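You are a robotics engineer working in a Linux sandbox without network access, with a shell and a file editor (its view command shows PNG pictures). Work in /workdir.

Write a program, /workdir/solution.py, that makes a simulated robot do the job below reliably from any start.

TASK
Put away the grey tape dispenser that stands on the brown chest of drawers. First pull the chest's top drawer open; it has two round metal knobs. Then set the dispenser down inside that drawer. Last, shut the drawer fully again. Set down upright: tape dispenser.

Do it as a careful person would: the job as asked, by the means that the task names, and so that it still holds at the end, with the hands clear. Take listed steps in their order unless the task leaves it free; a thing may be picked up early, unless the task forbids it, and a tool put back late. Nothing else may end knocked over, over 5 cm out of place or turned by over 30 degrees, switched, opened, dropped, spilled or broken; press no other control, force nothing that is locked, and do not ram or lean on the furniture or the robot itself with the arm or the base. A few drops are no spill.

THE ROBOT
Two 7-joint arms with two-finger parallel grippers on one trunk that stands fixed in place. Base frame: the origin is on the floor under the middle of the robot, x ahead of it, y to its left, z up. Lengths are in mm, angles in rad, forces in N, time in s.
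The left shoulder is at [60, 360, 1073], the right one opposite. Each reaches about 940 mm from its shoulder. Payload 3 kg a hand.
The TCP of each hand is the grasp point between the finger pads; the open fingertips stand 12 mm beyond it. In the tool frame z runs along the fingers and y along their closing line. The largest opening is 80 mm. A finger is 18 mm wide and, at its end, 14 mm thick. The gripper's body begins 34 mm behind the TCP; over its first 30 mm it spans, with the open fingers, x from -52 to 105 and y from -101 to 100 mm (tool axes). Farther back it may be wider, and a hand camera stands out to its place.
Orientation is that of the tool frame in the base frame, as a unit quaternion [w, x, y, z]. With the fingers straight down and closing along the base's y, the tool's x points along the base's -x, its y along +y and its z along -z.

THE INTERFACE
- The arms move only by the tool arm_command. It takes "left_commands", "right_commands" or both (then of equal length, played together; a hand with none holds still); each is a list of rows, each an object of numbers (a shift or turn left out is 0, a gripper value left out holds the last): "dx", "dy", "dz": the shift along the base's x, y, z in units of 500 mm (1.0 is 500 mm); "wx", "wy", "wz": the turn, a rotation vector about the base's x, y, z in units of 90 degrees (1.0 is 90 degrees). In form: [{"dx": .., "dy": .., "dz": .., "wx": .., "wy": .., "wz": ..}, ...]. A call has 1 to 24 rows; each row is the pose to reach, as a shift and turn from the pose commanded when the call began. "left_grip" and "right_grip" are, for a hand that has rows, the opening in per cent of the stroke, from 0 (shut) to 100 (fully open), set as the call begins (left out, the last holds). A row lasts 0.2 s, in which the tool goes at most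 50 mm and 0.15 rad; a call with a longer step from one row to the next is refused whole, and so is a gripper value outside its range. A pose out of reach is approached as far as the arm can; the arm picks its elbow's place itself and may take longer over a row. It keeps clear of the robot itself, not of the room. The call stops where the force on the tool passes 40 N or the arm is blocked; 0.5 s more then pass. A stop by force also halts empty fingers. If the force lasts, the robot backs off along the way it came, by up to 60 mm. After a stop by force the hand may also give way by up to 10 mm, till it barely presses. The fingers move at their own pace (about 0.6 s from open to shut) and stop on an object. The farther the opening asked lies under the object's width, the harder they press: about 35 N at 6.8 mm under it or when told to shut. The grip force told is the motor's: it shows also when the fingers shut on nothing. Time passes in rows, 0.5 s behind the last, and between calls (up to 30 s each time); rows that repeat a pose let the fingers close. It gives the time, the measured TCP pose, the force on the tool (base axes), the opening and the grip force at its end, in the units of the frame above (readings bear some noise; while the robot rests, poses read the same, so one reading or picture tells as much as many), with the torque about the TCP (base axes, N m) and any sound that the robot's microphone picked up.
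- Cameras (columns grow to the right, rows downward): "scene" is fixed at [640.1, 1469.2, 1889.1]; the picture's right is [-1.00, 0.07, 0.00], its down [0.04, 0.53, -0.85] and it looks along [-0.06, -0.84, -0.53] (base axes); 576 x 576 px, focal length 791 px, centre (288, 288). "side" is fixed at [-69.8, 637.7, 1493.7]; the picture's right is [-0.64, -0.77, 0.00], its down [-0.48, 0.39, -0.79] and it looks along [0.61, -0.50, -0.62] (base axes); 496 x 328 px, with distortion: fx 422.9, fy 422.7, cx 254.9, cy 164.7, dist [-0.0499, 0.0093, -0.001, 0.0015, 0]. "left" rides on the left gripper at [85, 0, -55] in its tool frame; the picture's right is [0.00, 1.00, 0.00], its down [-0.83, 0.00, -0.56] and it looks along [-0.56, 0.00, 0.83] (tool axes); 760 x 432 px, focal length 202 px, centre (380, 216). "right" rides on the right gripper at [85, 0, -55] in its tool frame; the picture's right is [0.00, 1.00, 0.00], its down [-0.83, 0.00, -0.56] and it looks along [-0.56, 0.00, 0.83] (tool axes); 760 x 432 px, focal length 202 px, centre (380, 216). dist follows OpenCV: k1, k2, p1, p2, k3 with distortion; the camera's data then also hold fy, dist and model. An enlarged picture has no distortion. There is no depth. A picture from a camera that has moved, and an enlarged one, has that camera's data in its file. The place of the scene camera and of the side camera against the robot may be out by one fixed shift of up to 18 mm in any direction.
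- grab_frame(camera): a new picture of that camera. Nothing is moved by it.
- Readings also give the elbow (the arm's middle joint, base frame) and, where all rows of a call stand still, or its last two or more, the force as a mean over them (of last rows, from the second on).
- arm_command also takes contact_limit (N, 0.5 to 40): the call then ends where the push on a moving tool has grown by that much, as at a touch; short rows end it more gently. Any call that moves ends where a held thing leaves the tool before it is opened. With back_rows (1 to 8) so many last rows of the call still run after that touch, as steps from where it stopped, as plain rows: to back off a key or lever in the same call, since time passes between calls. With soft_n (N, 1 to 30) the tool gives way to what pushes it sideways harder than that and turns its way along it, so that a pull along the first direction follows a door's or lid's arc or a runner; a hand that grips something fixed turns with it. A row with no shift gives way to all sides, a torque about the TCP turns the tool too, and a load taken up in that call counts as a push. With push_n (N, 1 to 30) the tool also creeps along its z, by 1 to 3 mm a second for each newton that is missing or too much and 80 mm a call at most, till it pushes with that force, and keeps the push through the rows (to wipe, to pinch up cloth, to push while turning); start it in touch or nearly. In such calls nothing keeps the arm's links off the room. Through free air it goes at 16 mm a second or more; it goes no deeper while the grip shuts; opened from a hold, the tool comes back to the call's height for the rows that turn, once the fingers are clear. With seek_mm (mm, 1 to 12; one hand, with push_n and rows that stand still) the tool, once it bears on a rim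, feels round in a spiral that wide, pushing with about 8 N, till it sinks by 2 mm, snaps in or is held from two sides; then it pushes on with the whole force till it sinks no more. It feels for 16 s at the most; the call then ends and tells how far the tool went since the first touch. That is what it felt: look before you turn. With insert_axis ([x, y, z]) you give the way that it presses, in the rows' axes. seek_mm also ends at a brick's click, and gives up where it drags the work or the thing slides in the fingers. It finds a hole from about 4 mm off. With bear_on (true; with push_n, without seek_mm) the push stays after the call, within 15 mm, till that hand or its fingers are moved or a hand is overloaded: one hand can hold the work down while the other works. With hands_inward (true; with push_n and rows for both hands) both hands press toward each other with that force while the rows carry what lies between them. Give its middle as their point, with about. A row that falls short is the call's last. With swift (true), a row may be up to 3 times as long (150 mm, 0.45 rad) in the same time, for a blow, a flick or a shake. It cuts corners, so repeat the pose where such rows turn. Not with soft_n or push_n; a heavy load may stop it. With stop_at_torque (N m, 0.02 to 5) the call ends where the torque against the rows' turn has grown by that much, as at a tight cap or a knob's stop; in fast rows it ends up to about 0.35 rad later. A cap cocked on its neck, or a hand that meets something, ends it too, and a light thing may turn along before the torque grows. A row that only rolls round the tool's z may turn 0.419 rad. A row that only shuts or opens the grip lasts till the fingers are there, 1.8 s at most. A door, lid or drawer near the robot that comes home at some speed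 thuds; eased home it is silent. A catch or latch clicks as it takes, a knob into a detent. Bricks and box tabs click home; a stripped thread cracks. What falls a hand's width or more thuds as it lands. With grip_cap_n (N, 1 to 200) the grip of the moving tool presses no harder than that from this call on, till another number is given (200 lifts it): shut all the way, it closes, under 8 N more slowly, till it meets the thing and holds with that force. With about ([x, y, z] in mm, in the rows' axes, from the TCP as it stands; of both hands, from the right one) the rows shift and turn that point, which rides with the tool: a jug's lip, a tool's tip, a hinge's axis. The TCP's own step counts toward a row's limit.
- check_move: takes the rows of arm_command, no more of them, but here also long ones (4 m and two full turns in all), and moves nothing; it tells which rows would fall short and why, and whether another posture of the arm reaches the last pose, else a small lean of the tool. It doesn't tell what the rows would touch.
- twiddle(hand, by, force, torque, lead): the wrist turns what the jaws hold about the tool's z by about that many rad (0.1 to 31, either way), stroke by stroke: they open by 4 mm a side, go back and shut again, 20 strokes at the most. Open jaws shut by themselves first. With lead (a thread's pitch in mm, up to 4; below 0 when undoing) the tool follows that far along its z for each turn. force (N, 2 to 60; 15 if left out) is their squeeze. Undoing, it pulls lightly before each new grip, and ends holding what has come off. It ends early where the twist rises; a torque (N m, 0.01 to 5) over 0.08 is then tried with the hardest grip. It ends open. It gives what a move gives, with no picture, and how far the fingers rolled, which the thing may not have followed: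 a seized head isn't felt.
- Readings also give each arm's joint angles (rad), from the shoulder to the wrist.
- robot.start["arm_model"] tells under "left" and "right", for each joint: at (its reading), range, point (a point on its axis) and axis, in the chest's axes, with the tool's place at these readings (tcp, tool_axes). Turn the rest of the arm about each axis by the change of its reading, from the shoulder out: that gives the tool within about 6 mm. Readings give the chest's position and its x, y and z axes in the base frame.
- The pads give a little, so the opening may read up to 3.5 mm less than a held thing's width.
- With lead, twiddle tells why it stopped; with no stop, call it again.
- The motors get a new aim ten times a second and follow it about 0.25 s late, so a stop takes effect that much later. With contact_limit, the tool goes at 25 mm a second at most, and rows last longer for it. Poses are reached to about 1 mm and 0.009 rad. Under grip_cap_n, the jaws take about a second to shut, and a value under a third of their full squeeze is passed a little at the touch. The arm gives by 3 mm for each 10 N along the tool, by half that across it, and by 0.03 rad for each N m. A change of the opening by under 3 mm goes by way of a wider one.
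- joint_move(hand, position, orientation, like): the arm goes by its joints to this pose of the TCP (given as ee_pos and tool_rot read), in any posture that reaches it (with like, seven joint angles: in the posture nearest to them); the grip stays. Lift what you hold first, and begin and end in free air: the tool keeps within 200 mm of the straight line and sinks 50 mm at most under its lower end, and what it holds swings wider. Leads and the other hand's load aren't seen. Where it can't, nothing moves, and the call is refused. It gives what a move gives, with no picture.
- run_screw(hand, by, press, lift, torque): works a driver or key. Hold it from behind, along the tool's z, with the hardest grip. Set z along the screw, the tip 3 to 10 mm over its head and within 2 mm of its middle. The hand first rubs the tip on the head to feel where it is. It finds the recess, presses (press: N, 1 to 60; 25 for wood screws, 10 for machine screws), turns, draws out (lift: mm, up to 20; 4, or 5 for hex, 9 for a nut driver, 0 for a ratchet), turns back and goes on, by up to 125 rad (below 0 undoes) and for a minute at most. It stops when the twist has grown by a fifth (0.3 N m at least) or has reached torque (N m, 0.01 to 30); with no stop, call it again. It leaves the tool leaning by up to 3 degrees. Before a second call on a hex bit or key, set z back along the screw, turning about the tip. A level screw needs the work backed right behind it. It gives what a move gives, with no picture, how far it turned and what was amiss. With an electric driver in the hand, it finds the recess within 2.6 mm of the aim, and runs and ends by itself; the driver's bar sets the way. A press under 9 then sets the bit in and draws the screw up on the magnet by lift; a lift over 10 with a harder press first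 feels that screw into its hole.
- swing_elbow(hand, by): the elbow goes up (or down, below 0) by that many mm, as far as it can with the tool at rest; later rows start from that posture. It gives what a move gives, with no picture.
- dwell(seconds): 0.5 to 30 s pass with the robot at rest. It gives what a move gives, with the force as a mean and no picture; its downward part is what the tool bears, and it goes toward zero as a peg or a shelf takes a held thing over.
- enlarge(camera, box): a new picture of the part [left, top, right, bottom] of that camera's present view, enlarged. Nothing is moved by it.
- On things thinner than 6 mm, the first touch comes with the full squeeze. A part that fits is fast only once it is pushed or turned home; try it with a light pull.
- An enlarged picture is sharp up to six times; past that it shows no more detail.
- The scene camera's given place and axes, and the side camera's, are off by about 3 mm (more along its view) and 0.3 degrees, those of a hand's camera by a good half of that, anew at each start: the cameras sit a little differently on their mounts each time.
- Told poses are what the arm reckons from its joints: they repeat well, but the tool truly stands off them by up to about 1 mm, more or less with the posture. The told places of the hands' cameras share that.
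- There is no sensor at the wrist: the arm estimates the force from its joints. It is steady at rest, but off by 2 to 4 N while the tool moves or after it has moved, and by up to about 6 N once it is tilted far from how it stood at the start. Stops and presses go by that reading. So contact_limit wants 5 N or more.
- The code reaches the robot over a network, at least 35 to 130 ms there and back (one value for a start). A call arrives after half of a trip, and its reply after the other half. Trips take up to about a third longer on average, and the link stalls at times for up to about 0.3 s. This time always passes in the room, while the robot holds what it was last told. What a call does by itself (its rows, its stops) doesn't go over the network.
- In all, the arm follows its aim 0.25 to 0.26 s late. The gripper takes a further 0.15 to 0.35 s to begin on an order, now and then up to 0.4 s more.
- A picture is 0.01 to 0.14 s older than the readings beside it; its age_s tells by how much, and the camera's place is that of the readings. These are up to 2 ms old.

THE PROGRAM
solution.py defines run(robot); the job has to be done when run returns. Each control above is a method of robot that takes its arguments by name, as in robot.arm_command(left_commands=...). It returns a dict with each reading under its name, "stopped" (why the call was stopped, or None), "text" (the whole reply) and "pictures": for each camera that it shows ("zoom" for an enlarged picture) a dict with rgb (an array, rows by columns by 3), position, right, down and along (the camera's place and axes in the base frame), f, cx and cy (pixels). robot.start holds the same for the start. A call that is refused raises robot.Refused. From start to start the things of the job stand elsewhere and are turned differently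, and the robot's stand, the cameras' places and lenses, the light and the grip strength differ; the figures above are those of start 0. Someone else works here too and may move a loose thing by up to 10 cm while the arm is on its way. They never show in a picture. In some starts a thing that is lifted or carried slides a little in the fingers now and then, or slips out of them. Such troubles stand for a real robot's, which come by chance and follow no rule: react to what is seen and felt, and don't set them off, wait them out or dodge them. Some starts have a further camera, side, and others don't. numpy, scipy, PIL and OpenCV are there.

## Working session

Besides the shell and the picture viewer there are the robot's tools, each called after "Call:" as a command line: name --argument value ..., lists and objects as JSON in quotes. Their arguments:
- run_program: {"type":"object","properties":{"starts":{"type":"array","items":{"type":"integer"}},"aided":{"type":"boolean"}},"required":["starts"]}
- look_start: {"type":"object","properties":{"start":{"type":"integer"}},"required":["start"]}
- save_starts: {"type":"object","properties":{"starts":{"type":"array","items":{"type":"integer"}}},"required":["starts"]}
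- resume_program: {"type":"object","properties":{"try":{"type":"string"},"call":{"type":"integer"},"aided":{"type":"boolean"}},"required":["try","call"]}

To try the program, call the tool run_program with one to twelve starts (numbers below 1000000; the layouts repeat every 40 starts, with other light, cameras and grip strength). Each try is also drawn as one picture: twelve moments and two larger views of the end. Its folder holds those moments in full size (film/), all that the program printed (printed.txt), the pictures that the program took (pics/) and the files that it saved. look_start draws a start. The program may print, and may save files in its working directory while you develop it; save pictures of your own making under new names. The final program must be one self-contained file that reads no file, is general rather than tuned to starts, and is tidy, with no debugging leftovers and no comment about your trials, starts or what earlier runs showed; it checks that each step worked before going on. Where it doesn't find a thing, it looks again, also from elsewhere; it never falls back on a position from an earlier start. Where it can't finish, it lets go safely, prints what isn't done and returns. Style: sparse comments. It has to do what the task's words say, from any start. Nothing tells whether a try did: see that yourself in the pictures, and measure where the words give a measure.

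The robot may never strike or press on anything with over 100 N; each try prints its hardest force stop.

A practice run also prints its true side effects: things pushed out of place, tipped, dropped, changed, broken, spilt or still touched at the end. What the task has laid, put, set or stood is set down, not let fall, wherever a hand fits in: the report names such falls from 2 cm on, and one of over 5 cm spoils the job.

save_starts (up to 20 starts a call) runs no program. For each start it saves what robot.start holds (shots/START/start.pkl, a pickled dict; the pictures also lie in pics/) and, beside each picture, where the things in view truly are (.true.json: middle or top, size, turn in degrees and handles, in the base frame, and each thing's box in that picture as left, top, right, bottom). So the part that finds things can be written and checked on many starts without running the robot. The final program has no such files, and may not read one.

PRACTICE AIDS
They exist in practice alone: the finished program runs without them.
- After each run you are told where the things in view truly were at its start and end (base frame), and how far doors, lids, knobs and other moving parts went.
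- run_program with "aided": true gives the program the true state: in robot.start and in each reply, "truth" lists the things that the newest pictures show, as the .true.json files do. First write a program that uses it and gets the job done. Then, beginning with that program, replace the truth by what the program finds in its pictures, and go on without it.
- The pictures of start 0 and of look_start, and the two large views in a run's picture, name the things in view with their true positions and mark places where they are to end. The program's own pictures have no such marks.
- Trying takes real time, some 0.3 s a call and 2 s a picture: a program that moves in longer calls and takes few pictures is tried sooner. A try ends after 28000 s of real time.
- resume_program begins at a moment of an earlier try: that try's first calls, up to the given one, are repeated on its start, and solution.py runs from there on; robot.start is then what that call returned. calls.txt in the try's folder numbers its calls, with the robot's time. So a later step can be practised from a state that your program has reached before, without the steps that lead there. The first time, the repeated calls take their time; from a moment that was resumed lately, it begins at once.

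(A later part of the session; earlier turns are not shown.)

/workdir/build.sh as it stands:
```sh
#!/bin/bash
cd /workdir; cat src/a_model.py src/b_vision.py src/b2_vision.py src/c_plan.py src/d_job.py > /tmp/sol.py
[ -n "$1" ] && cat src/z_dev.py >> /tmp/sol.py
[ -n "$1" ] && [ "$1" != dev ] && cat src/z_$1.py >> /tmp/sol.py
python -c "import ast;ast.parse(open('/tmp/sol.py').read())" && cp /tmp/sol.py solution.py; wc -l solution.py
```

```bash
cd /workdir && cat src/c_plan.py
```

```text
OPEN_HAND, SHUT_HAND = hand_spheres(80), hand_spheres(0)
DISPENSER = np.array([(x, y, 36, 18) for x in np.linspace(-61, 61, 6) for y in (-15, 15)], float)
BULK = (((-75, -29, 0), (75, 29, 55)), ((-6, -10, 0), (59, 10, 72)))
BALANCE, GYRATION = (0, 0, 22), 60.0
SWINGS = (-1.2, -0.6, 0.0, 0.6, 1.2)


class Grip(NamedTuple):
    """The tool's lean along the dispenser, the pads' place on its sides, and the tool's lean across it."""
    lean: float
    x: float
    z: float
    flipped: bool = False
    roll: float = 0.0

    @property
    def pose(self):
        R = turn([1, 0, 0], self.roll) @ leaning(self.lean, self.flipped)
        return Pose([self.x, 0, self.z + abs(self.roll) / 4], R).back(PAD)


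def both_ways(table, rolls=(0,)):
    return [Grip(*row, flipped, roll) for row in table for flipped in (False, True) for roll in rolls]


# Near its middle it can be carried; by an end it can only be slid.
CARRY_GRIPS = both_ways([(0, 10, 38), (15, 8, 36), (-15, 16, 40), (25, 10, 39), (-30, 22, 39.5), (-40, 24, 39)])
ENDS = [(lean, -65, 35) for lean in (0, 20, 40, 58)] + [(lean, 53, 29) for lean in (-22, -32, -45, -60)]
SLIDE_GRIPS = (CARRY_GRIPS + both_ways(ENDS), both_ways(ENDS, (-22, -15, -8, 8, 15, 22)))


def holding(grip):
    held = np.column_stack([grip.pose.local(DISPENSER[:, :3]), DISPENSER[:, 3]])
    return np.vstack([hand_spheres(2 * HALF_WIDTH), held])


@functools.cache
def footprint(grip):
    """The spheres of hand and dispenser that go into the drawer, in the dispenser's frame."""
    spheres = holding(grip)
    spheres[:, :3] = grip.pose.place(spheres[:, :3])
    return spheres[FLOOR_Z + spheres[:, 2] - spheres[:, 3] < TOP_Z - 15]


def raised(pose, z, shift=0):
    return Pose(np.append(pose.p[:2], z) + shift, pose.R)


def rolled(fallen, degrees):
    """The fallen dispenser after rolling so far toward standing, over its foot's lower edge."""
    up = np.round(fallen.R[2])
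    edge = fallen.place(-up * (HALF_LENGTH, HALF_WIDTH, 0))
    spin = turn(fallen.R @ np.cross(UP, up), degrees)
    return Pose(edge + spin @ (fallen.p - edge), spin @ fallen.R)


def standing(dispenser):
    return dispenser if upright(dispenser) else rolled(dispenser, 90)


def rolling_stroke(fallen):
    """The way of fingertips that press on the fallen dispenser, by its foot's upper edge, and roll it upright."""
    up = np.round(fallen.R[2])
    point, end = ((HALF_LENGTH, 0, 5), 30) if up[0] else ((10, up[1] * HALF_WIDTH, 3), 50)
    return np.array([rolled(fallen, degrees).place(point) for degrees in np.linspace(0, end, 20)])


def faces(dispenser):
    """Points on the dispenser's outline for fingertips to push at, each with the direction into it."""
    outline = cv2.approxPolyDP(cv2.convexHull(dispenser.place(SHAPE)[:, :2].astype("f4")), 2, True)[:, 0]
    outline = np.column_stack([outline, [FLOOR_Z] * len(outline)])
    for start, side in zip(outline, np.roll(outline, -1, 0) - outline):
        length = np.linalg.norm(side)
        for along in np.linspace(9, length - 9, int(length / 26) + 1) if length > 17 else ():
            point = start + along * unit(side)
            top = np.interp(dispenser.local(point)[0], *WALL[:1:-1].T) if upright(dispenser) else 48
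            yield point + max(top - 12, 20) * UP, np.cross(UP, unit(side))


def pushes(dispenser, step=15):
    """Pushes along which fingertips would not slip: their face, their shift and where they leave the dispenser."""
    for (point, inward), angle in itertools.product(faces(dispenser), (-30, 0, 30)):
        way, moved = turn(UP, angle) @ inward, dispenser
        for length in range(0, 90, step):
            tip, middle = point + length * way, moved.place(BALANCE)
            lever = (tip - middle) * [1, 1, 0]
            spin = turn(UP, np.degrees(step * np.cross(lever, way)[2] / (lever @ lever + GYRATION ** 2)))
            moved = Pose(tip + step * way + spin @ (moved.p - tip), spin @ moved.R)
            if unit(moved.place(BALANCE) - middle) @ moved.R @ dispenser.R.T @ inward < 0.75:
                break
            yield point, inward, (length + step) * way, moved


def stroke_route(first, last, away):
    """Poses high over a stroke's beginning, on it, at its end, clear of the dispenser and high up."""
    return [raised(first, HOVER_Z), first, last, last + away + 12 * UP, raised(last + away, HOVER_Z)]


def push_routes(dispenser, point, inward, shift, moved, tools):
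    """Routes for a push, with those of the tool's axes at which only the fingers touch the dispenser."""
    palm, fingers, routes = SHUT_HAND[:-4], SHUT_HAND[-4:], []
    for R in tools:
        ahead = ((fingers[:, :3] - FINGERTIP * UP) @ R.T @ inward + fingers[:, 3]).max()
        touch = Pose(point - ahead * inward, R).back(FINGERTIP)
        at = np.array([dispenser.local(touch.place(palm[:, :3])), moved.local(touch.place(palm[:, :3]) + shift)])
        if min((box_distance(at, *box) - palm[:, 3]).min() for box in BULK) > 0:
            routes.append(stroke_route(touch + -7 * inward, touch + shift, -10 * unit(shift)))
    return routes


def parked(arm):
    return Pose([330, 490 * arm.side, 1250], leaning(0))


class Planner:
    """Finds postures and routes that keep clear of the room and the robot."""

    def __init__(self, arms, chest):
        self.arms, self.chest, self.pull, self.things, self.tries = arms, chest, 0.0, None, Counter()
        self.rest = {hand: arm.solve(arm.at[None], parked(arm).p[None], leaning(0)[None], 30)[0]
                     for hand, arm in arms.items()}

    def room(self, points, things):
        at, front = self.chest.local(points), FACE_X - self.pull
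        boxes = [((TOP_FRONT, -TOP_HALF, FRONT_TOP), (TOP_BACK, TOP_HALF, TOP_Z if things else TOP_Z + TALLEST)),
                 ((FACE_X, -TOP_HALF, 0), (TOP_BACK, TOP_HALF, FRONT_TOP)),
                 ((front, -TOP_HALF, 660), (INSIDE_X - self.pull, TOP_HALF, FRONT_TOP)),
                 ((front, -TOP_HALF, 660), (FACE_X, TOP_HALF, FLOOR_Z)),
                 ((front, -TOP_HALF, 660), (FACE_X, -INSIDE_HALF, FRONT_TOP)),
                 ((front, INSIDE_HALF, 660), (FACE_X, TOP_HALF, FRONT_TOP)), *SURROUNDINGS]
        distances = [box_distance(at, *box) for box in boxes]
        return np.minimum.reduce(distances + ([things.distance(at)] if things else []))

    def clearance(self, hand, q, spheres, things=None):
        arm, other = self.arms[hand], next(name for name in HANDS if name != hand)
        centres, radii = arm.spheres(q, spheres)
        radii[len(spheres):] += 15
        own, far = (np.minimum(post_distance(centres, *self.arms[name].shoulder[:2], 95, 1100),
                               np.linalg.norm(centres - self.arms[name].shoulder, axis=-1) - 140) for name in (hand, other))
        own[:, -5:] = np.inf
        idle, sizes = self.arms[other].spheres(self.rest[other], IDLE_HAND)
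        idle = (np.linalg.norm(centres[:, :, None] - idle[0], axis=-1) - sizes).min(2) - 25
        return (np.minimum.reduce([self.room(centres, things), box_distance(centres, *BEAM) - 8, own, far, idle]) - radii).min(1)

    def trace(self, hand, q, routes, spheres, things=None):
        """Follows each route from its posture as the arm would; gives the last postures and a cost."""
        arm, q = self.arms[hand], q.copy()
        room, slack = self.clearance(hand, q, spheres, things), arm.slack(q)
        for leg in zip(*routes):
            live = np.flatnonzero((room > 3) & (slack > 0))
            if not len(live):
                break
            p, R = arm.forward(q[live])[:2]
            shift = np.array([leg[i].p for i in live]) - p
            spin = rotvec(np.array([leg[i].R for i in live]) @ R.transpose(0, 2, 1))
            count = int(max(np.linalg.norm(shift, axis=1).max() / 30, np.linalg.norm(spin, axis=1).max() / 0.2)) + 1
            for part in np.arange(1, count + 1) / count:
                q[live], error = arm.solve(q[live], p + part * shift, Rotation.from_rotvec(part * spin).as_matrix() @ R, 3)
                room[live] = np.minimum(room[live], self.clearance(hand, q[live], spheres, things))
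                slack[live] = np.minimum(slack[live], np.where(error < 4e-3, arm.slack(q[live]), -1))
        elbow = arm.forward(q)[2][:, 3, 2]
        cost = 2 * ramp(-room, -18, -3) + 2 * ramp(-slack, -0.35, 0) + ramp(-elbow, -1350, -1100)
        return q, np.where((room > 3) & (slack > 0), cost, np.inf)

    def reach(self, hand, routes, spheres, things=None, swings=SWINGS):
        """Postures at the routes' first poses that get to their ends: those, the last ones, route and cost."""
        tool = np.array([[pose.place(spheres[:, :3]) for pose in route] for route in routes])
        clear = np.flatnonzero((self.room(tool, things) - spheres[:, 3]).min((1, 2)) > 3) if routes else []
        if not len(clear):
            return np.zeros((0, 7)), np.zeros((0, 7)), np.zeros(0, int), np.zeros(0)
        q, index = self.arms[hand].postures([routes[i][0] for i in clear], swings)
        index = clear[index]
        last, cost = self.trace(hand, q, [routes[i] for i in index], spheres, things)
        good = np.isfinite(cost)
        return q[good], last[good], index[good], cost[good]

    def travel_cost(self, start, goal):
        return 0.15 * np.abs(goal - start) @ [1, 1, 1, 1, 0.7, 0.7, 0.5]

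    def ways(self, hand, start, goal):
        """Clear ways through the joints' space, each as its postures, the shortest first."""
        arm, random = self.arms[hand], np.random.default_rng(0)
        middle = (start + goal) / 2
        vias = np.vstack([middle, self.rest[hand], middle + random.normal(size=(200, 7)) * np.linspace(0.1, 0.7, 200)[:, None]])
        vias, parts = np.clip(vias, arm.low + 0.1, arm.high - 0.1), np.linspace(0, 1, 13)[1:, None]
        need = min(40, self.clearance(hand, np.array([start, goal]), OPEN_HAND).min() - 3)
        for via in sorted(vias, key=lambda v: np.linalg.norm(v - start) + np.linalg.norm(v - goal)):
            if self.clearance(hand, np.vstack([start + parts * (via - start), via + parts * (goal - via)]), OPEN_HAND).min() > need:
                yield [goal] if np.allclose(via, middle) else [via, goal]

    def knob(self, side, pull):
        return self.chest @ Pose([-pull, side * KNOB_Y, KNOB_Z], np.eye(3))

    def knob_route(self, knob, tilt, roll):
        """Poses on the knob, beside it, above the drawer's front and high over it."""
        rolled = knob @ Pose([0, 0, 0], turn([1, 0, 0], roll))
        on = rolled @ Pose([0, 0, 0], leaning(tilt, camera_ahead=tilt > 60)).back(PAD)
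        beside, out = on + rolled.R @ [-15, 0, 50], -self.chest.local(knob.p)[0]
        return [on, beside, raised(beside, 910), raised(beside, HOVER_Z, (out / 3 - 30) * knob.R[:, 0])]

    def knob_options(self):
        """Ways to hold a knob, each with the pull that it allows, the best first."""
        holds = list(itertools.product((1, -1), (37, 45, 55, 63, 72), range(-60, 61, 15)))
        options = []
        for hand in HANDS:
            shut = [self.knob_route(self.knob(side, 0), *rest) for side, *rest in holds]
            q, hover, index, cost = self.reach(hand, shut, OPEN_HAND)
            for rank, pull in enumerate(PULLS if len(q) else ()):
                out = [self.knob_route(self.knob(side, pull), *rest) for side, *rest in holds]
                pulled, pulling = self.trace(hand, q, [out[i][:1] for i in index], hand_spheres(35))
                opened = copy.copy(self)
                opened.pull = pull
                leaving = opened.trace(hand, pulled, [out[i][1:] for i in index], OPEN_HAND)[1]
                total = cost + pulling + leaving + self.travel_cost(self.rest[hand], hover) + 1.6 * rank
                options += [(total[k] + abs(holds[i][2]) / 60, hand, hover[k], pull, *holds[i])
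                            for k, i in enumerate(index) if np.isfinite(total[k])]
        return sorted(options, key=lambda option: option[0])

    def view_options(self, eye, target, postures):
        """Postures that put a hand's camera near the eye's place, facing the target."""
        options = []
        for hand, arm in self.arms.items():
            poses, moved = [], []
            for nearer, swing, offset in itertools.product((0, 70, 140, 220, 320), (0, -30, 30), (18, 32)):
                at = eye + nearer * unit((arm.shoulder - eye) * [1, 1, 0])
                sight = target - at
                heading = np.degrees(np.arctan2(sight[1], sight[0]))
                R = turn(UP, heading + swing) @ leaning(np.degrees(np.arctan2(np.hypot(*sight[:2]), -sight[2])) - offset)
                poses.append(Pose(at - R @ CAMERA_AT, R))
                moved.append(nearer / 50 + abs(swing) / 60 + (32 - offset) / 20)
            q, _, index, cost = self.reach(hand, [[pose] for pose in poses], OPEN_HAND, swings=(0.0,))
            cost += self.travel_cost(postures[hand], q) + np.array(moved)[index] + self.switch_cost(hand, postures)
            options += [(c, hand, posture) for c, posture in zip(cost, q)]
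        return sorted(options, key=lambda option: option[0])

    def switch_cost(self, hand, postures):
        return sum(2.0 * (np.abs(q - self.rest[name]).max() > 0.3) for name, q in postures.items() if name != hand)

    def grip_route(self, hand, dispenser, grip):
        """Poses on the dispenser, just off it and high over it."""
        on, leeway = dispenser @ grip.pose, 0 if in_drawer(dispenser) else 45
        near = raised(on.back(leeway), dispenser.p[2] + 97)
        return [on, near, raised(near, HOVER_Z, leeway * unit((self.arms[hand].shoulder - on.p) * [1, 1, 0]))]

    def grip_options(self, dispensers, grips, swings=SWINGS):
        """Ways to take hold of the dispenser at any of these places, the best first."""
        choices = list(itertools.product(range(len(dispensers)), grips))
        options = []
        for hand in HANDS:
            awkward = np.array([abs(grip.lean) / 25 + abs(grip.roll) / 5 + 2 * max(0, self.tries[hand, grip] - 1)
                                for _, grip in choices])
            routes = [self.grip_route(hand, dispensers[k], grip) for k, grip in choices]
            q, hover, index, cost = self.reach(hand, routes, OPEN_HAND, self.things, swings)
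            cost += self.travel_cost(self.rest[hand], hover) + awkward[index]
            options += [(cost[j], hand, hover[j], q[j], *choices[i]) for j, i in enumerate(index)]
        return sorted(options, key=lambda option: option[0])

    def spots(self, grip):
        """Places on the open drawer's floor that hand and dispenser can be lowered to."""
        outline, spots = footprint(grip), []
        for heading in range(0, 360, 15):
            x, radii = outline[:, :3] @ turn(UP, heading)[0], outline[:, 3]
            first, last = INSIDE_X - self.pull - (x - radii).min(), TOP_FRONT - (x + radii).max()
            places = (first + last) / 2 + np.array([0, -20, 20] if last - first > 70 else [0])
            spots += [self.chest @ Pose([x, y, FLOOR_Z], turn(UP, heading))
                      for x in places for y in range(-210, 211, 70) if last - first > 6]
        return spots

    def carry_route(self, dispenser, spot, grip, height):
        """Poses of the hand: lifted, over the spot, on it, over it again and high up."""
        lifted, over = (raised(pose, dispenser.p[2] + height) @ grip.pose for pose in (dispenser, spot))
        return [lifted, over, spot @ grip.pose, over, raised(over, max(HOVER_Z, over.p[2]))]

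    def carry_options(self, dispenser, clutter):
        """Ways to carry the dispenser into the drawer, the best first."""
        options, tried = [], set()
        for cost, hand, hover, q, _, grip in self.grip_options([dispenser], CARRY_GRIPS):
            spots = self.spots(grip) + [dispenser] * in_drawer(dispenser)
            if (hand, grip) in tried or not spots or (options and len(tried) >= 4):
                continue
            tried.add((hand, grip))
            cost += np.array([clutter(spot) + np.dot(dispenser.gap(spot), [1 / 300, 0.6]) + (self.chest.local(spot.p)[1] / 200) ** 2
                              for spot in spots])
            for height in (45, TALLEST + 15):
                routes = [self.carry_route(dispenser, spot, grip, height) for spot in spots]
                total = cost + self.trace(hand, np.tile(q, (len(spots), 1)), routes, holding(grip), self.things)[1]
                if np.isfinite(total.min()):
                    options.append((total.min() + height / 50, hand, hover, grip, spots[total.argmin()], height))
        return sorted(options, key=lambda option: option[0])

    def leeway(self, dispenser):
        """How far the dispenser is from the drawer's walls, or from the top's edges and the things on it."""
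        if in_drawer(dispenser):
            return wall_gap(dispenser, self.chest, self.pull)
        body = self.chest.local(dispenser.place(DISPENSER[:, :3]))
        inside = -box_distance(body[:, :2], (TOP_FRONT, -TOP_HALF), (TOP_BACK, TOP_HALF)).max()
        return min(inside - 5, self.things.distance(body).min() - 18)

    def awkwardness(self, dispenser):
        """A guess at how far the dispenser, once standing, is from a place where a hand can pick it up."""
        hidden = max(self.chest.local(dispenser.place(SHAPE))[:, 0].max() + 30, 0)
        dispenser = standing(dispenser)
        far = min(np.linalg.norm(dispenser.p - arm.shoulder) for arm in self.arms.values())
        if not in_drawer(dispenser):
            return far / 30
        local, opening = self.chest.inverse() @ dispenser, ((INSIDE_X - self.pull, -INSIDE_HALF), (TOP_FRONT, INSIDE_HALF))
        overhang = min((box_distance(local.place(outline[:, :3])[:, :2], *opening) + outline[:, 3]).max()
                       for outline in map(footprint, CARRY_GRIPS[:6]))
        return 20 + max(overhang, -30) / 5 + max(far - 700, 0) / 30 + abs(local.p[1]) / 100 + hidden / 5

    def slide_options(self, dispenser, clutter):
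        """Ways to slide the standing dispenser to where it can be picked up."""
        moves = itertools.product((-130, -65, 0, 65, 130), (-100, -50, 0, 50, 100), (-35, 0, 35))
        need = min(8, self.leeway(dispenser) - 3)
        goals = [goal for goal in (nudged(dispenser, move) for move in moves if any(move)) if self.leeway(goal) > 12
                 and min(self.leeway(dispenser.toward(goal, t)) for t in (0.2, 0.4, 0.6, 0.8)) > need]
        if not goals:
            return []
        after = np.array([self.awkwardness(goal) for goal in goals])
        for cost, *_, k, _ in self.grip_options(goals, CARRY_GRIPS[:8], (0.0,)):
            after[k] = min(after[k], 2 * cost)
        after += [np.dot(dispenser.gap(goal), [1 / 150, 1]) + in_drawer(goal) * clutter(goal) for goal in goals]
        options = []
        for grips in SLIDE_GRIPS:
            for cost, hand, hover, q, _, grip in self.grip_options([dispenser], grips)[:12]:
                routes = [self.grip_route(hand, goal, grip._replace(roll=0)) for goal in goals]
                total = cost + after + self.trace(hand, np.tile(q, (len(goals), 1)), routes, OPEN_HAND, self.things)[1]
                if np.isfinite(total.min()):
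                    options.append((total.min(), hand, hover, grip, goals[total.argmin()]))
            if options:
                break
        return sorted(options, key=lambda option: option[0])

    def stroke_options(self, routes, cost, rolling):
        """Ways for shut fingers to follow one of these routes."""
        options = []
        for hand in HANDS:
            q, _, index, costs = self.reach(hand, routes, SHUT_HAND, self.things, (-0.8, 0.0, 0.8))
            costs += cost + self.travel_cost(self.rest[hand], q)
            options += [(c + 15 * (1 + routes[i][0].R[2, 2]), hand, posture, routes[i], rolling)
                        for c, posture, i in zip(costs, q, index)]
        return options

    def fingertip_options(self, dispenser, clutter):
        """Ways to roll the dispenser upright in the drawer or to push it to a better place there, the best first."""
        tools = [self.chest.R @ turn(UP, a) @ leaning(lean) for lean in (0, -14, 14, -28, 28) for a in range(0, 360, 15)]
        options, need, found = [], min(5, self.leeway(dispenser) - 2), 0
        if not upright(dispenser) and self.leeway(standing(dispenser)) > 6:
            ends = rolling_stroke(dispenser)[[0, -1]]
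            routes = [stroke_route(*(Pose(end, R).back(FINGERTIP) for end in ends), -35 * dispenser.R[:, 2]) for R in tools]
            options += self.stroke_options(routes, self.awkwardness(dispenser) + clutter(standing(dispenser)) - 15, True)
        ranked = [(self.awkwardness(moved) + (clutter(moved) + clutter(standing(moved))) / 2 + 60 / np.linalg.norm(shift),
                   point, inward, shift, moved) for point, inward, shift, moved in pushes(dispenser) if self.leeway(moved) > need]
        for cost, *push in sorted(ranked, key=lambda push: push[0]):
            more = self.stroke_options(push_routes(dispenser, *push, tools), cost, False)
            options, found = options + more, found + bool(more)
            if found == 3:
                break
        return sorted(options, key=lambda option: option[0])
```

```bash
cd /workdir && cat src/d_job.py
```

```text
class Body:
    """The robot's controls, in poses and millimetres."""

    def __init__(self, robot):
        self.robot, self.state = robot, dict(robot.start)
        self.arms = {hand: Arm(robot.start, hand) for hand in HANDS}

    def call(self, control, **arguments):
        try:
            reply = getattr(self.robot, control)(**arguments)
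        except self.robot.Refused as refusal:
            raise Failure(f"{control} was refused: {refusal}") from None
        self.state.update(reply)
        return reply

    def pose(self, hand):
        return Pose(self.state[f"{hand}_ee_pos"], Rotation.from_quat(np.roll(self.state[f"{hand}_tool_rot"], -1)).as_matrix())

    def joints(self, hand):
        return np.array(self.state[f"{hand}_joint angles"])

    def force(self, hand):
        return np.array(self.state[f"{hand}_force"])

    def opening(self, hand):
        return self.state[f"{hand}_opening"]

    def view(self, hand):
        picture = self.call("grab_frame", camera=hand)["pictures"][hand]
        return View(picture, self.pose(hand), self.opening(hand))

    def grip(self, hand, percent):
        """Sets the opening; shutting fingers meet the thing softly before they squeeze."""
        for cap in (200,) if percent else (14, 200):
            self.call("arm_command", **{f"{hand}_commands": [{}], f"{hand}_grip": percent}, grip_cap_n=cap)
        return self.opening(hand)

    def follow(self, hand, shifts, spins=None, **options):
        """Goes through these shifts and turns from where the hand is; tells why it stopped on the way, or None."""
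        rows = np.hstack([shifts / 500, np.zeros_like(shifts) if spins is None else spins / (np.pi / 2)])
        rows = [dict(zip(("dx", "dy", "dz", "wx", "wy", "wz"), row)) for row in rows.tolist()]
        return self.call("arm_command", **{f"{hand}_commands": rows}, **options)["stopped"]

    def glide(self, hand, goal, step=30, **options):
        """Goes straight to the goal, easing in and out."""
        start = self.pose(hand)
        far, angle = start.gap(goal)
        count = int(np.pi / 2 * max(far, 260 * angle) / step) + 1
        if count > 24:
            return self.glide(hand, start.toward(goal, 0.5), step, **options) or self.glide(hand, goal, step, **options)
        parts = (1 - np.cos(np.pi * np.arange(1, count + 1) / count))[:, None] / 2
        return self.follow(hand, parts * (goal.p - start.p), parts * rotvec(goal.R @ start.R.T), **options)

    def move(self, hand, goal, step=30, **options):
        stopped = None
        for _ in range(2):
            if not stopped and np.any(self.pose(hand).gap(goal) > (2.5, 0.03)):
                stopped = self.glide(hand, goal, step, **options)
        far, angle = self.pose(hand).gap(goal)
        if far > 6 or angle > 0.06:
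            raise Failure(f"the {hand} hand stayed {far:.0f} mm from its goal ({stopped or 'out of reach'})")

    def swing(self, hand, goal):
        """Goes by the joints, in stages short enough to keep to the straight way."""
        start = self.joints(hand)
        count = int(np.max(np.abs(goal - start) / [0.9, 0.7, 0.9, 0.7, 1.2, 1.0, 1.8])) + 1
        for q in np.linspace(start, goal, count + 1)[1:]:
            p, R = self.arms[hand].forward(q[None])[:2]
            reply = self.call("joint_move", hand=hand, position=p[0].tolist(), like=q.tolist(),
                              orientation=np.roll(Rotation.from_matrix(R[0]).as_quat(), 1).tolist())
            if reply["stopped"]:
                raise Failure(f"the {hand} arm was stopped: {reply['stopped']}")


class Job(Body):
    def __init__(self, robot):
        super().__init__(robot)
        self.planner, self.wood, self.set_down = None, {}, False
        self.hold, self.over_knob, self.farthest = None, None, 0

    def find_chest(self):
        views = {hand: [View(self.robot.start["pictures"][hand], self.pose(hand), self.opening(hand))] for hand in HANDS}
        for ahead, inward, spin in ((0, 0, 0), (150, 120, 35), (150, 120, -35)):
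            for hand, arm in self.arms.items():
                if ahead:
                    self.move(hand, Pose(parked(arm).p + [ahead, -arm.side * inward, 60], turn(UP, spin) @ leaning(0)))
                    views[hand].append(self.view(hand))
                self.move(hand, parked(arm), 45, **{f"{hand}_grip": 100})
                if not ahead:
                    views[hand].append(self.view(hand))
            chest, support = find_chest(sum(views.values(), []))
            self.wood = {hand: wood_colour(views[hand], chest) for hand in HANDS}
            if np.sort(support)[1] > 0.3 and support.min() > 0.15 and all(c is not None for c in self.wood.values()):
                self.planner = Planner(self.arms, chest)
                return
        raise Failure("the chest was not found")

    def look(self, hand):
        view = self.view(hand)
        view.classify(*self.wood[hand], self.planner.chest)
        return view

    def travel(self, hand, goal):
        """Brings one arm to a posture in free air, after the other has made room."""
        for name in HANDS:
            if name != hand and np.abs(self.joints(name) - self.planner.rest[name][0]).max() > 0.3:
                self.travel_alone(name, self.planner.rest[name][0])
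        self.travel_alone(hand, goal)

    def travel_alone(self, hand, goal):
        trouble = Failure(f"the {hand} arm has no clear way")
        for attempt in range(3):
            way = next(itertools.islice(self.planner.ways(hand, self.joints(hand), goal), 8 * attempt, None), None)
            try:
                for q in way or ():
                    self.swing(hand, q)
            except Failure as failure:
                trouble = failure
            if np.abs(self.joints(hand) - goal).max() < 0.25:
                return
        raise trouble

    def travel_to_any(self, options):
        """Goes to the first option's posture that can be reached, and gives the rest of that option."""
        trouble = Failure("there is no way to reach it")
        for _, hand, posture, *rest in options[:6]:
            try:
                self.travel(hand, posture)
                return (hand, *rest)
            except Failure as failure:
                trouble = failure
        raise trouble

    def pass_knob(self, stages):
        """Goes through these poses of the knob's route, and finds the knob from them."""
        hand, side, tilt, roll = self.hold
        knob = guess = self.planner.knob(side, self.planner.pull)
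        sightings = []
        for stage in stages:
            self.move(hand, self.planner.knob_route(knob, tilt, roll)[stage], 20)
            view = self.view(hand)
            point = spot_knob(view, knob.p, knob.R[:, 0], 24)
            if point is not None:
                sightings.append((view.origin, point))
                knob = Pose(meet(sightings, guess, (0.02, 0.001, 0.4)), guess.R)
        return knob

    def drag(self, hand, pull, unloaded):
        """Moves the held knob to this pull, yielding sideways; tells whether it went freely."""
        inward, push, start = self.planner.chest.R[:, 0], self.force(hand) - unloaded, self.pose(hand)
        stopped = self.glide(hand, start + GIVE * (push - inward * (push @ inward)) + (self.planner.pull - pull) * inward, 14)
        self.planner.pull -= (self.pose(hand).p - start.p) @ inward
        return not stopped and self.opening(hand) > KNOB_RADIUS

    def ease_home(self, hand, unloaded):
        """Creeps inward till the drawer's catch has clicked or the drawer bears."""
        steps = 12
        while steps and (unloaded - self.force(hand)) @ self.planner.chest.R[:, 0] < 22:
            steps = min(steps - 1, 2 if "click" in self.state["text"] else steps)
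            if not self.drag(hand, self.planner.pull - 1.5, unloaded):
                break

    def slide_drawer(self, goal):
        """Takes the drawer by its knob to this pull, lets go and looks where it stands."""
        (hand, side, tilt, roll), planner = self.hold, self.planner
        knob = self.pass_knob((3, 2, 1))
        if planner.pull:
            planner.pull = -planner.chest.local(knob.p)[0]
        else:
            planner.chest += (knob.p - planner.knob(side, 0).p) * [1, 1, 0]
        try:
            self.move(hand, planner.knob_route(knob, tilt, roll)[0], 10, contact_limit=12)
            unloaded = self.force(hand)
            if abs(self.grip(hand, 0) - 2 * KNOB_RADIUS) > 5:
                raise Failure("the fingers missed the knob")
            stages = np.linspace(planner.pull, max(goal, 6), 1 + int(np.ceil(abs(goal - planner.pull) / 100)))[1:]
            if all(self.drag(hand, pull, unloaded) for pull in stages) and not goal:
                self.ease_home(hand, unloaded)
            self.glide(hand, self.pose(hand) + GIVE * (self.force(hand) - unloaded))
        finally:
            self.grip(hand, 100)
            planner.pull = -planner.chest.local(self.pass_knob((1, 2, 3)).p)[0]

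    def set_drawer(self, pull):
        hand = self.hold[0]
        self.travel(hand, self.over_knob)
        for _ in range(4):
            try:
                self.slide_drawer(pull)
            except Failure as failure:
                print("Trying again:", failure)
            if abs(self.planner.pull - pull) < (8 if pull else 4):
                self.over_knob = self.joints(hand)
                return
        raise Failure(f"the drawer would not {'open' if pull else 'shut'}")

    def open_drawer(self):
        hand, self.farthest, *rest = self.travel_to_any(self.planner.knob_options())
        self.hold, self.over_knob = (hand, *rest), self.joints(hand)
        self.set_drawer(min(self.farthest, PULLS[1]))

    def shut_drawer(self):
        self.set_drawer(0)

    def look_from(self, eye, target):
        postures = {hand: self.joints(hand) for hand in HANDS}
        chest = self.planner.chest
        return self.look(*self.travel_to_any(self.planner.view_options(chest.place(eye), chest.place(target), postures)))

    def survey(self):
        """Finds the dispenser, the things round it and what lies in the drawer."""
        chest, pull = self.planner.chest, self.planner.pull
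        sides = sorted((-170, 250), key=lambda y: np.linalg.norm(self.pose(self.hold[0]).p - chest.place([0, y, 1000])))
        views = [self.look_from((30 - pull / 2, y, 1190), (60, 0.7 * y, TOP_Z)) for y in sides]
        dispenser, fit = find_dispenser(views, chest, pull)
        for place in ((40 - pull / 2, sides[1], FLOOR_Z), (40 - pull / 2, sides[0], FLOOR_Z), (230, 0, TOP_Z)):
            if fit < GOOD_FIT:
                views.append(self.look_over(np.array(place)))
                dispenser, fit = find_dispenser(views, chest, pull)
        if fit > GOOD_FIT / 2:
            views.append(self.look_over(chest.local(dispenser.p)))
            dispenser, fit = find_dispenser(views, chest, pull)
        if fit < GOOD_FIT:
            raise Failure("the dispenser was not found")
        self.planner.things = Things(views, chest, dispenser)
        return dispenser, Clutter(views, chest, pull, dispenser)

    def look_over(self, place):
        return self.look_from((place[0] - 50, place[1] + 30, max(place[2] + 330, 1130)), place + (20, 30, 0))

    def confirm(self, hand, dispenser):
        seen, fit = fit_dispenser([self.look(hand)], [dispenser])
        if fit < GOOD_FIT or np.any(dispenser.gap(seen) > (15, 0.2)):
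            raise Failure("the dispenser is not where it should be")
        return seen

    def holds(self, hand):
        return 33 < self.opening(hand) < 68

    def take_dispenser(self, hand, dispenser, grip):
        self.planner.tries[hand, grip] += 1
        for stage in (2, 1):
            self.move(hand, self.planner.grip_route(hand, dispenser, grip)[stage], 15)
            dispenser = self.confirm(hand, dispenser)
        self.move(hand, dispenser @ grip.pose, 10, contact_limit=10)
        self.grip(hand, 0)
        if not self.holds(hand):
            raise Failure("the fingers missed the dispenser")
        return dispenser

    def let_go(self, hand):
        self.grip(hand, 100)
        if self.pose(hand).p[2] < HOVER_Z - 20:
            self.glide(hand, self.pose(hand) + 45 * UP, 15)
            shift = 50 * unit((self.arms[hand].shoulder - self.pose(hand).p) * [1, 1, 0]) * (self.pose(hand).p[2] > TOP_Z)
            self.glide(hand, raised(self.pose(hand), HOVER_Z, shift))

    def slide(self, dispenser, options):
        hand, grip, goal = self.travel_to_any(options)
        try:
            self.take_dispenser(hand, dispenser, grip)
            self.move(hand, raised(goal @ grip._replace(roll=0).pose, self.pose(hand).p[2]), 8)
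        finally:
            self.let_go(hand)

    def bring(self, hand, way, end):
        """Carries the dispenser along the way, and lowers it by touch to the end."""
        for pose in (*way, end + 20 * UP):
            self.move(hand, pose, 18)
            if not self.holds(hand):
                raise Failure("the dispenser slipped out of the fingers")
        touched = self.glide(hand, end + -12 * UP, 3, contact_limit=12)
        if not (touched and self.holds(hand)):
            raise Failure("the dispenser was not set down")

    def carry(self, dispenser, options):
        """Sets the dispenser down in the drawer, or else back where it stood."""
        hand, grip, spot, height = self.travel_to_any(options)
        try:
            dispenser = self.take_dispenser(hand, dispenser, grip)
            lifted, over, down = self.planner.carry_route(dispenser, spot, grip, height)[:3]
            try:
                self.bring(hand, [lifted, over], down)
                self.set_down = True
            except Failure:
                if self.holds(hand):
                    self.glide(hand, raised(self.pose(hand), lifted.p[2]), 18)
                    self.glide(hand, lifted, 18)
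                    self.glide(hand, raised(self.pose(hand), FLOOR_Z + 25), 8, contact_limit=12)
                raise
        finally:
            self.let_go(hand)
        self.confirm(hand, spot)

    def roll_over(self, hand, first, points):
        """Presses the shut fingertips lightly on the dispenser's side and leads them through the points."""
        unloaded = self.force(hand)
        if not self.glide(hand, first + -10 * UP, 3, contact_limit=7):
            raise Failure("the fingertips missed the dispenser")
        for step in [0 * UP] * 2 + list(np.diff(points, axis=0)):
            missing = 7 - (self.force(hand) - unloaded)[2]
            self.follow(hand, (step - np.clip(0.15 * missing, -2, 1) * UP)[None])

    def stroke(self, dispenser, options):
        """Rolls the dispenser upright, or pushes it on, with shut fingers."""
        hand, (hover, first, last, clear, _), rolling = self.travel_to_any(options)
        try:
            self.move(hand, hover)
            self.grip(hand, 0)
            self.move(hand, raised(first, max(first.p[2] + 25, TOP_Z + 25)), 20)
            self.move(hand, first + 20 * UP, 12, contact_limit=10)
            if rolling:
                self.roll_over(hand, first, rolling_stroke(dispenser))
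            else:
                self.move(hand, first, 8, contact_limit=10)
                self.glide(hand, last, 8, contact_limit=20)
            self.glide(hand, self.pose(hand) + (clear.p - last.p), 4)
        finally:
            self.glide(hand, raised(self.pose(hand), HOVER_Z))
            self.grip(hand, 100)

    def advance(self, dispenser, clutter):
        """Does the next thing toward setting the dispenser down; tells whether that is done."""
        planner = self.planner
        if upright(dispenser) and in_drawer(dispenser) and self.set_down:
            return True
        self.set_down = False
        if upright(dispenser) and (options := planner.carry_options(dispenser, clutter)):
            self.carry(dispenser, options)
        elif in_drawer(dispenser) and self.farthest > planner.pull + 10:
            pull, self.farthest = self.farthest, 0
            self.set_drawer(pull)
        elif upright(dispenser) and (options := planner.slide_options(dispenser, clutter)):
            self.slide(dispenser, options)
        else:
            self.stroke(dispenser, planner.fingertip_options(dispenser, clutter) if in_drawer(dispenser) else [])
        return self.set_down

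    def put_away(self):
        troubles = Counter()
        for _ in range(24):
            try:
                if self.advance(*self.survey()):
                    return
            except Failure as failure:
                troubles[str(failure)] += 1
                if troubles[str(failure)] == 5:
                    raise
                print("Trying again:", failure)
        raise Failure("the dispenser could not be set down in the drawer")


def run(robot):
    job = Job(robot)
    steps = [("find the chest", job.find_chest), ("open the drawer", job.open_drawer),
             ("set the dispenser down in it", job.put_away), ("shut the drawer", job.shut_drawer)]
    for done, (_, step) in enumerate(steps):
        try:
            step()
        except Failure as failure:
            print(f"Stopped: {failure}. Not done: {', '.join(name for name, _ in steps[done:])}.")
            return
    print("The dispenser stands in the top drawer, and the drawer is shut.")
```

```bash
cd /workdir && cat bench.py && cat src/z_dev.py src/z_drop.py && cat b2.sh && ls && nproc
```

```text
from th import *
import glob,os,re
from multiprocessing import Pool
def mkview(d,e):
    v=View(e['picture'],Pose(e['p'],e['R']),e['opening']); v.classify(*d['wood'][e['hand']],*([Pose(*d['chest'])] if View.classify.__code__.co_argcount>3 else [])); return v
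def one(run):
    d=pickle.load(open(f'runs/{run}/log.pkl','rb')); out=[]
    if not d['chest']: return out
    C=Pose(*d['chest']); rng=np.random.default_rng(0)
    L=open(f'runs/{run}/'+('log.txt' if os.path.exists(f'runs/{run}/log.txt') else 'printed.txt')).read().split('\n')
    last=None; done=set(); prev=''
    def truth(i):
        t=[t for t in d['log'][i]['truth'] or [] if t['name']=='tape dispenser']
        return tdisp({'tape dispenser':t[0]}) if t and t[0]['tilt']<3 else None
    for k,l in enumerate(L):
        m=re.search(r'view#(\d+)',l)
        if not m: continue
        i=int(m.group(1)); D=truth(i)
        if D is None or d['log'][i]['opening']<70: continue
        nxt=[]
        for x in L[k+1:]:
            if not x.startswith('*'): break
            nxt.append(x)
        key=(tuple(np.round(np.array(d['log'][i]['p'])/20)),tuple(D.p))
        if key in done or not nxt: continue
        done.add(key)
        if any(x.startswith('* things') for x in nxt) or (any(x.startswith('* find_d') for x in nxt) and L[k-1].find('joint')>0 and 'find_disp' in ''.join(L[max(k-5,0):k])):
            if 'S' not in MODE: continue
            vs=[mkview(d,d['log'][j]) for j in (i-2,i-1,i)]
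            for n in (2,3):
                t=time.process_time(); P,fit=find_dispenser(vs[:n],C,280); E=D.inverse()@P
                out.append(('S%d'%n,run,i,D.p[2],*E.p,E.heading,fit,time.process_time()-t))
        elif len(nxt)==1 and nxt[0].startswith('* fit_d') and d['log'][i]['p'][2]<1080 and 'V' in MODE:
            v=mkview(d,d['log'][i])
            for rep in range(2):
                t=time.process_time(); P,fit=fit_dispenser([v],[nudged(D,rng.normal(size=3)*[3,3,2])]); E=D.inverse()@P
                out.append(('V',run,i,D.p[2],*E.p,E.heading,fit,time.process_time()-t))
    return out
MODE=sys.argv[1]
if __name__=='__main__':
    runs=[r.split('/')[1] for pat in sys.argv[2:] for r in sorted(glob.glob(f'runs/{pat}*/log.pkl'))]
    cv2.setNumThreads(1)
    res=sum(Pool(os.cpu_count()).map(one,runs),[])
    for r in res:
        if (np.abs(r[4:7]).max()>6 or abs(r[7])>4 or r[8]<0.55): print(r[0],r[1],r[2],int(r[3]),np.round(r[4:7]),round(r[7]),round(r[8],2))
    for kind in ('S2','S3','V'):
        for lv in (880,715):
            a=np.array([r[4:] for r in res if r[0]==kind and abs(r[3]-lv)<20])
            if len(a): print(kind,lv,len(a),'med|e|',np.median(np.abs(a[:,[0,1,3]]),0).round(1),'p95',np.percentile(np.abs(a[:,[0,1,3]]),95,axis=0).round(1),'fit min/med',a[:,4].min().round(2),np.median(a[:,4]).round(2),'t',a[:,5].mean().round(2))


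# ---- development only
import pickle as _pk, time as _tm
np.set_printoptions(suppress=True, linewidth=220, precision=1)
_LOG = []
import builtins as _b
_F = []
def print(*a):
    if not _F: _F.append(open('log.txt', 'w'))
    _b.print(*a, file=_F[0], flush=True)
    if str(a[0]).startswith(('Trying', 'Stopped', 'The disp')): _b.print(' '.join(map(str, a))[:110])
_TRUTH = {}
_call = Body.call
def _c(self, control, **a):
    try:
        r = _call(self, control, **a)
    except Failure as f:
        print('   !!', f); raise
    for t in r.get('truth') or []: _TRUTH[t['name']] = t
    h = a.get('hand') or a.get('camera') or ('left' if 'left_commands' in a else 'right')
    if control == 'grab_frame':
        _LOG.append(dict(hand=h, picture=dict(r['pictures'][h]), p=self.pose(h).p, R=self.pose(h).R, opening=self.opening(h), truth=r.get('truth'), clock=self.state['clock']))
        t = [t for t in r.get('truth') or [] if t['name'] == 'tape dispenser']
        print('  %.1f view#%d %s' % (self.state['clock'], len(_LOG) - 1, h), *[(x['centre'], x['yaw'], x['tilt'], x['foot_top_z']) for x in t])
    else:
        extra = {k: v for k, v in a.items() if k.endswith('grip') or k in ('contact_limit', 'push_n')}
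        print('  %.1f %s %s' % (r['clock'], control[:5], h[0]), self.pose(h).p, 'F', self.force(h), 'op', self.opening(h), 'T%s' % _TRUTH.get('tape dispenser', {}).get('tilt'), 'q', self.joints(h), np.round(a['like'], 1) if 'like' in a else '', extra or '', r['stopped'] or '', 'SHORT' if 'short' in r['text'] or 'reach' in r['text'] else '')
        if r['stopped'] or 'heard' in r['text']: print('     TEXT', [l for l in r['text'].split('\n') if not l.startswith(('left', 'right', 'chest', 'clock'))])
    return r
Body.call = _c
def _show(v):
    if isinstance(v, Pose): return '<%s %.1f>' % (v.p, v.heading)
    if isinstance(v, (tuple, list)) and not isinstance(v, Grip): return '(' + ', '.join(_show(x) for x in v[:7]) + ')'
    if isinstance(v, np.ndarray): return str(np.round(v, 2).tolist())
    if isinstance(v, float): return '%.2f' % v
    return str(v)[:70]
def _wrap(owner, name, first=False):
    f = owner[name] if isinstance(owner, dict) else getattr(owner, name)
    def g(*a, **k):
        t = _tm.process_time(); r = f(*a, **k)
        print('*', name, _show((len(r), r[0]) if first and r else r), '%.1fs' % (_tm.process_time() - t)); return r
    if isinstance(owner, dict): owner[name] = g
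    else: setattr(owner, name, g)
for _n in ('find_chest', 'spot_knob', 'fit_dispenser', 'find_dispenser'): _wrap(globals(), _n)
for _n in ('knob_options', 'carry_options', 'slide_options', 'fingertip_options'): _wrap(Planner, _n, True)
for _n in ('pass_knob',): _wrap(Job, _n)
_ti = Things.__init__
def _t(self, views, chest, *a):
    _ti(self, views, chest, *a); o = '* things'
    for sh, (pose, fit) in self.fits.items():
        t = _TRUTH.get(dict(pale='mug', dark='hole punch', green='folded cleaning cloth')[sh])
        if t:
            e = nudged(Pose([*t['centre'][:2], 880], turn(UP, t['yaw'])), (-19 * (sh == 'pale'), 0, 0)).inverse() @ pose
            o += ' | %s err %s %.0f fit %.2f' % (sh, e.p[:2], e.heading if sh != 'green' else (e.heading + 45) % 90 - 45, fit)
        else: o += ' | %s at %s fit %.2f' % (sh, chest.local(pose.p)[:2], fit)
    print(o)
Things.__init__ = _t
_init = Job.__init__
def _i(self, robot):
    _init(self, robot); globals()['_JOB'] = self
Job.__init__ = _i
_run = run
def run(robot):
    try:
        _run(robot)
    finally:
        P = _JOB.planner
        _pk.dump(dict(log=_LOG, wood=_JOB.wood, chest=P and (P.chest.p, P.chest.R)), open('log.pkl', 'wb'))


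# ---- practice harness: opens the fingers while crossing the top's edge
_bring = Job.bring
_RNG = np.random.default_rng(int(_tm.time() * 1000) % 100000)
_DROPS = [2]
def _b2(self, hand, way, end):
    if _DROPS[0] <= 0: return _bring(self, hand, way, end)
    _DROPS[0] -= 1
    C = self.planner.chest
    t = _TRUTH['tape dispenser']; D = Pose([*t['centre'][:2], t['foot_top_z'][0]], turn(UP, t['yaw']))
    G = D.inverse() @ self.pose(hand)
    D = raised(D, TOP_Z + 45)
    self.move(hand, D @ G, 18)
    if self.holds(hand):
        goal = raised(end @ G.inverse(), TOP_Z + 45)
        if C.local(D.p)[0] > 0: D = D.toward(goal, 0.5)
        reach = (C.local(D.place(corners((-75, -29, 0), (75, 29, 0))))[:, 0].max() - C.local(D.p)[0])
        part = _RNG.uniform(0, 1.3)
        D = D + C.R[:, 0] * (TOP_FRONT - part * reach - C.local(D.p)[0] + 12)
        self.move(hand, D @ G, 25)
        self.follow(hand, -np.arange(1, 5)[:, None] * 14 * C.R[:, 0], **{f'{hand}_grip': 100}); self.call('dwell', seconds=1.0)
        self.let_go(hand); self.look(hand)
        t = _TRUTH['tape dispenser']
        print('Trying DROP hd %.0f part %.2f of %.0f ->' % ((C.inverse() @ D).heading, part, reach), np.round(C.local(t['centre'])), 'tilt', t['tilt'], t['foot_top_z'], 'yaw %.0f' % (t['yaw'] - C.heading))
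    raise Failure('dropped')
Job.bring = _b2
#!/bin/bash
# condensed log between first survey and shutting
for r in "$@"; do echo "== $r"; awk '/find_dispenser/{f=1} f' runs/$r/log.txt | awk '/^\* fit_dispenser/{h=$0; next} /find_dispenser/{h=""} {if(h!="")print h; h=""; print}' | grep -v "joint\|spot_knob\|pass_knob\|^\* things\|TEXT \[.stopped" | sed 's/ q \[[^]]*\]//; s/ hand): the force on the tool changed.*//; s/; the commanded pose.*//; s/\[[-0-9., ]*\], Grip/Grip/' | cut -c1-170; done
b2.sh
bench.py
brief.sh
build.sh
col1.py
common.py
kin0.py
lib0.py
mkres.py
mont.py
pics
runs
shots
solution.py
src
start0
study1.py
study2.py
study3.py
summ.py
t1.py
t2.py
t3.py
t4.py
t5.py
t6.py
t7.py
t8.py
t9.py
tfit.py
tgain.py
th.py
tlie.py
tlie2.py
tlie3.py
tov.py
tov2.py
tov3.py
tpull.py
tpush.py
tpush2.py
tshow.py
tth.py
tv.py
tview.py
2
```

```bash
cd /workdir && cat th.py && ./build.sh && time python bench.py SV 025 026
```

```text
from tv import *
import pickle
def runviews(run, idx):
    d=pickle.load(open(f'runs/{run}/log.pkl','rb')); C=Pose(*d['chest']); vs=[]
    for i in idx:
        e=d['log'][i]; v=View(e['picture'],Pose(e['p'],e['R']),e['opening']); v.classify(*d['wood'][e['hand']],C); v.rgb=e['picture']['rgb']; vs.append(v)
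    return d,C,vs
def hullpic(T,C,D,vs,name):
    h=(T.solid*np.arange(1,T.solid.shape[2]+1)).max(2)
    im=cv2.applyColorMap((h*255/T.solid.shape[2]).astype('u1'),cv2.COLORMAP_JET); im[h==0]=255
    im=cv2.resize(im,None,fx=5,fy=5,interpolation=cv2.INTER_NEAREST)
    px=lambda p:((C.local(p)[...,:2]-T.corner[:2])/T.CELL*5+2.5)[...,::-1]
    cv2.polylines(im,[px(D.place([(-75,-29,0),(75,-29,0),(75,29,0),(-75,29,0)])).astype(np.int32)],True,(0,0,0),1)
    for v in vs: cv2.circle(im,tuple(px(v.origin).astype(int).tolist()),5,(255,0,255),2)
    im=im[::-1,::-1]
    rows=[]
    for v in vs:
        a=v.rgb[...,::-1]; b=(np.dstack([v.tape,v.wood,v.seen*0.3])*255).astype('u1'); rows.append(np.hstack([a,b]))
    out=np.vstack(rows); top=np.zeros((im.shape[0],out.shape[1],3),'u1'); top[:,:im.shape[1]]=im
    cv2.imwrite(name,np.vstack([top,out]))
if __name__=='__main__':
    run=sys.argv[1]; idx=list(map(int,sys.argv[2:]))
    d,C,vs=runviews(run,idx)
    D,fit=find_dispenser(vs,C,TOP_Z,(TOP_FRONT,-TOP_HALF),(TOP_BACK,TOP_HALF)); print(D.p,D.heading,fit)
    hullpic(Things(vs,C,D),C,D,vs,f'pics/hull_{run}.png')
1296 solution.py
S2 880 20 med|e| [1.6 0.9 0.6] p95 [3.5 3.4 2.2] fit min/med 0.67 0.76 t 1.3
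S3 880 20 med|e| [1.5 0.8 0.5] p95 [2.9 3.1 1.1] fit min/med 0.71 0.76 t 1.8
V 880 80 med|e| [1.1 1.2 0.3] p95 [2.8 2.6 0.8] fit min/med 0.62 0.82 t 0.08
V 715 28 med|e| [2.  1.6 0.3] p95 [4.3 2.3 1.2] fit min/med 0.7 0.77 t 0.03
real	0m40.561s
user	1m10.041s
sys	0m0.641s
```

```bash
cd /workdir && ./build.sh drop
```

```text
1392 solution.py
```

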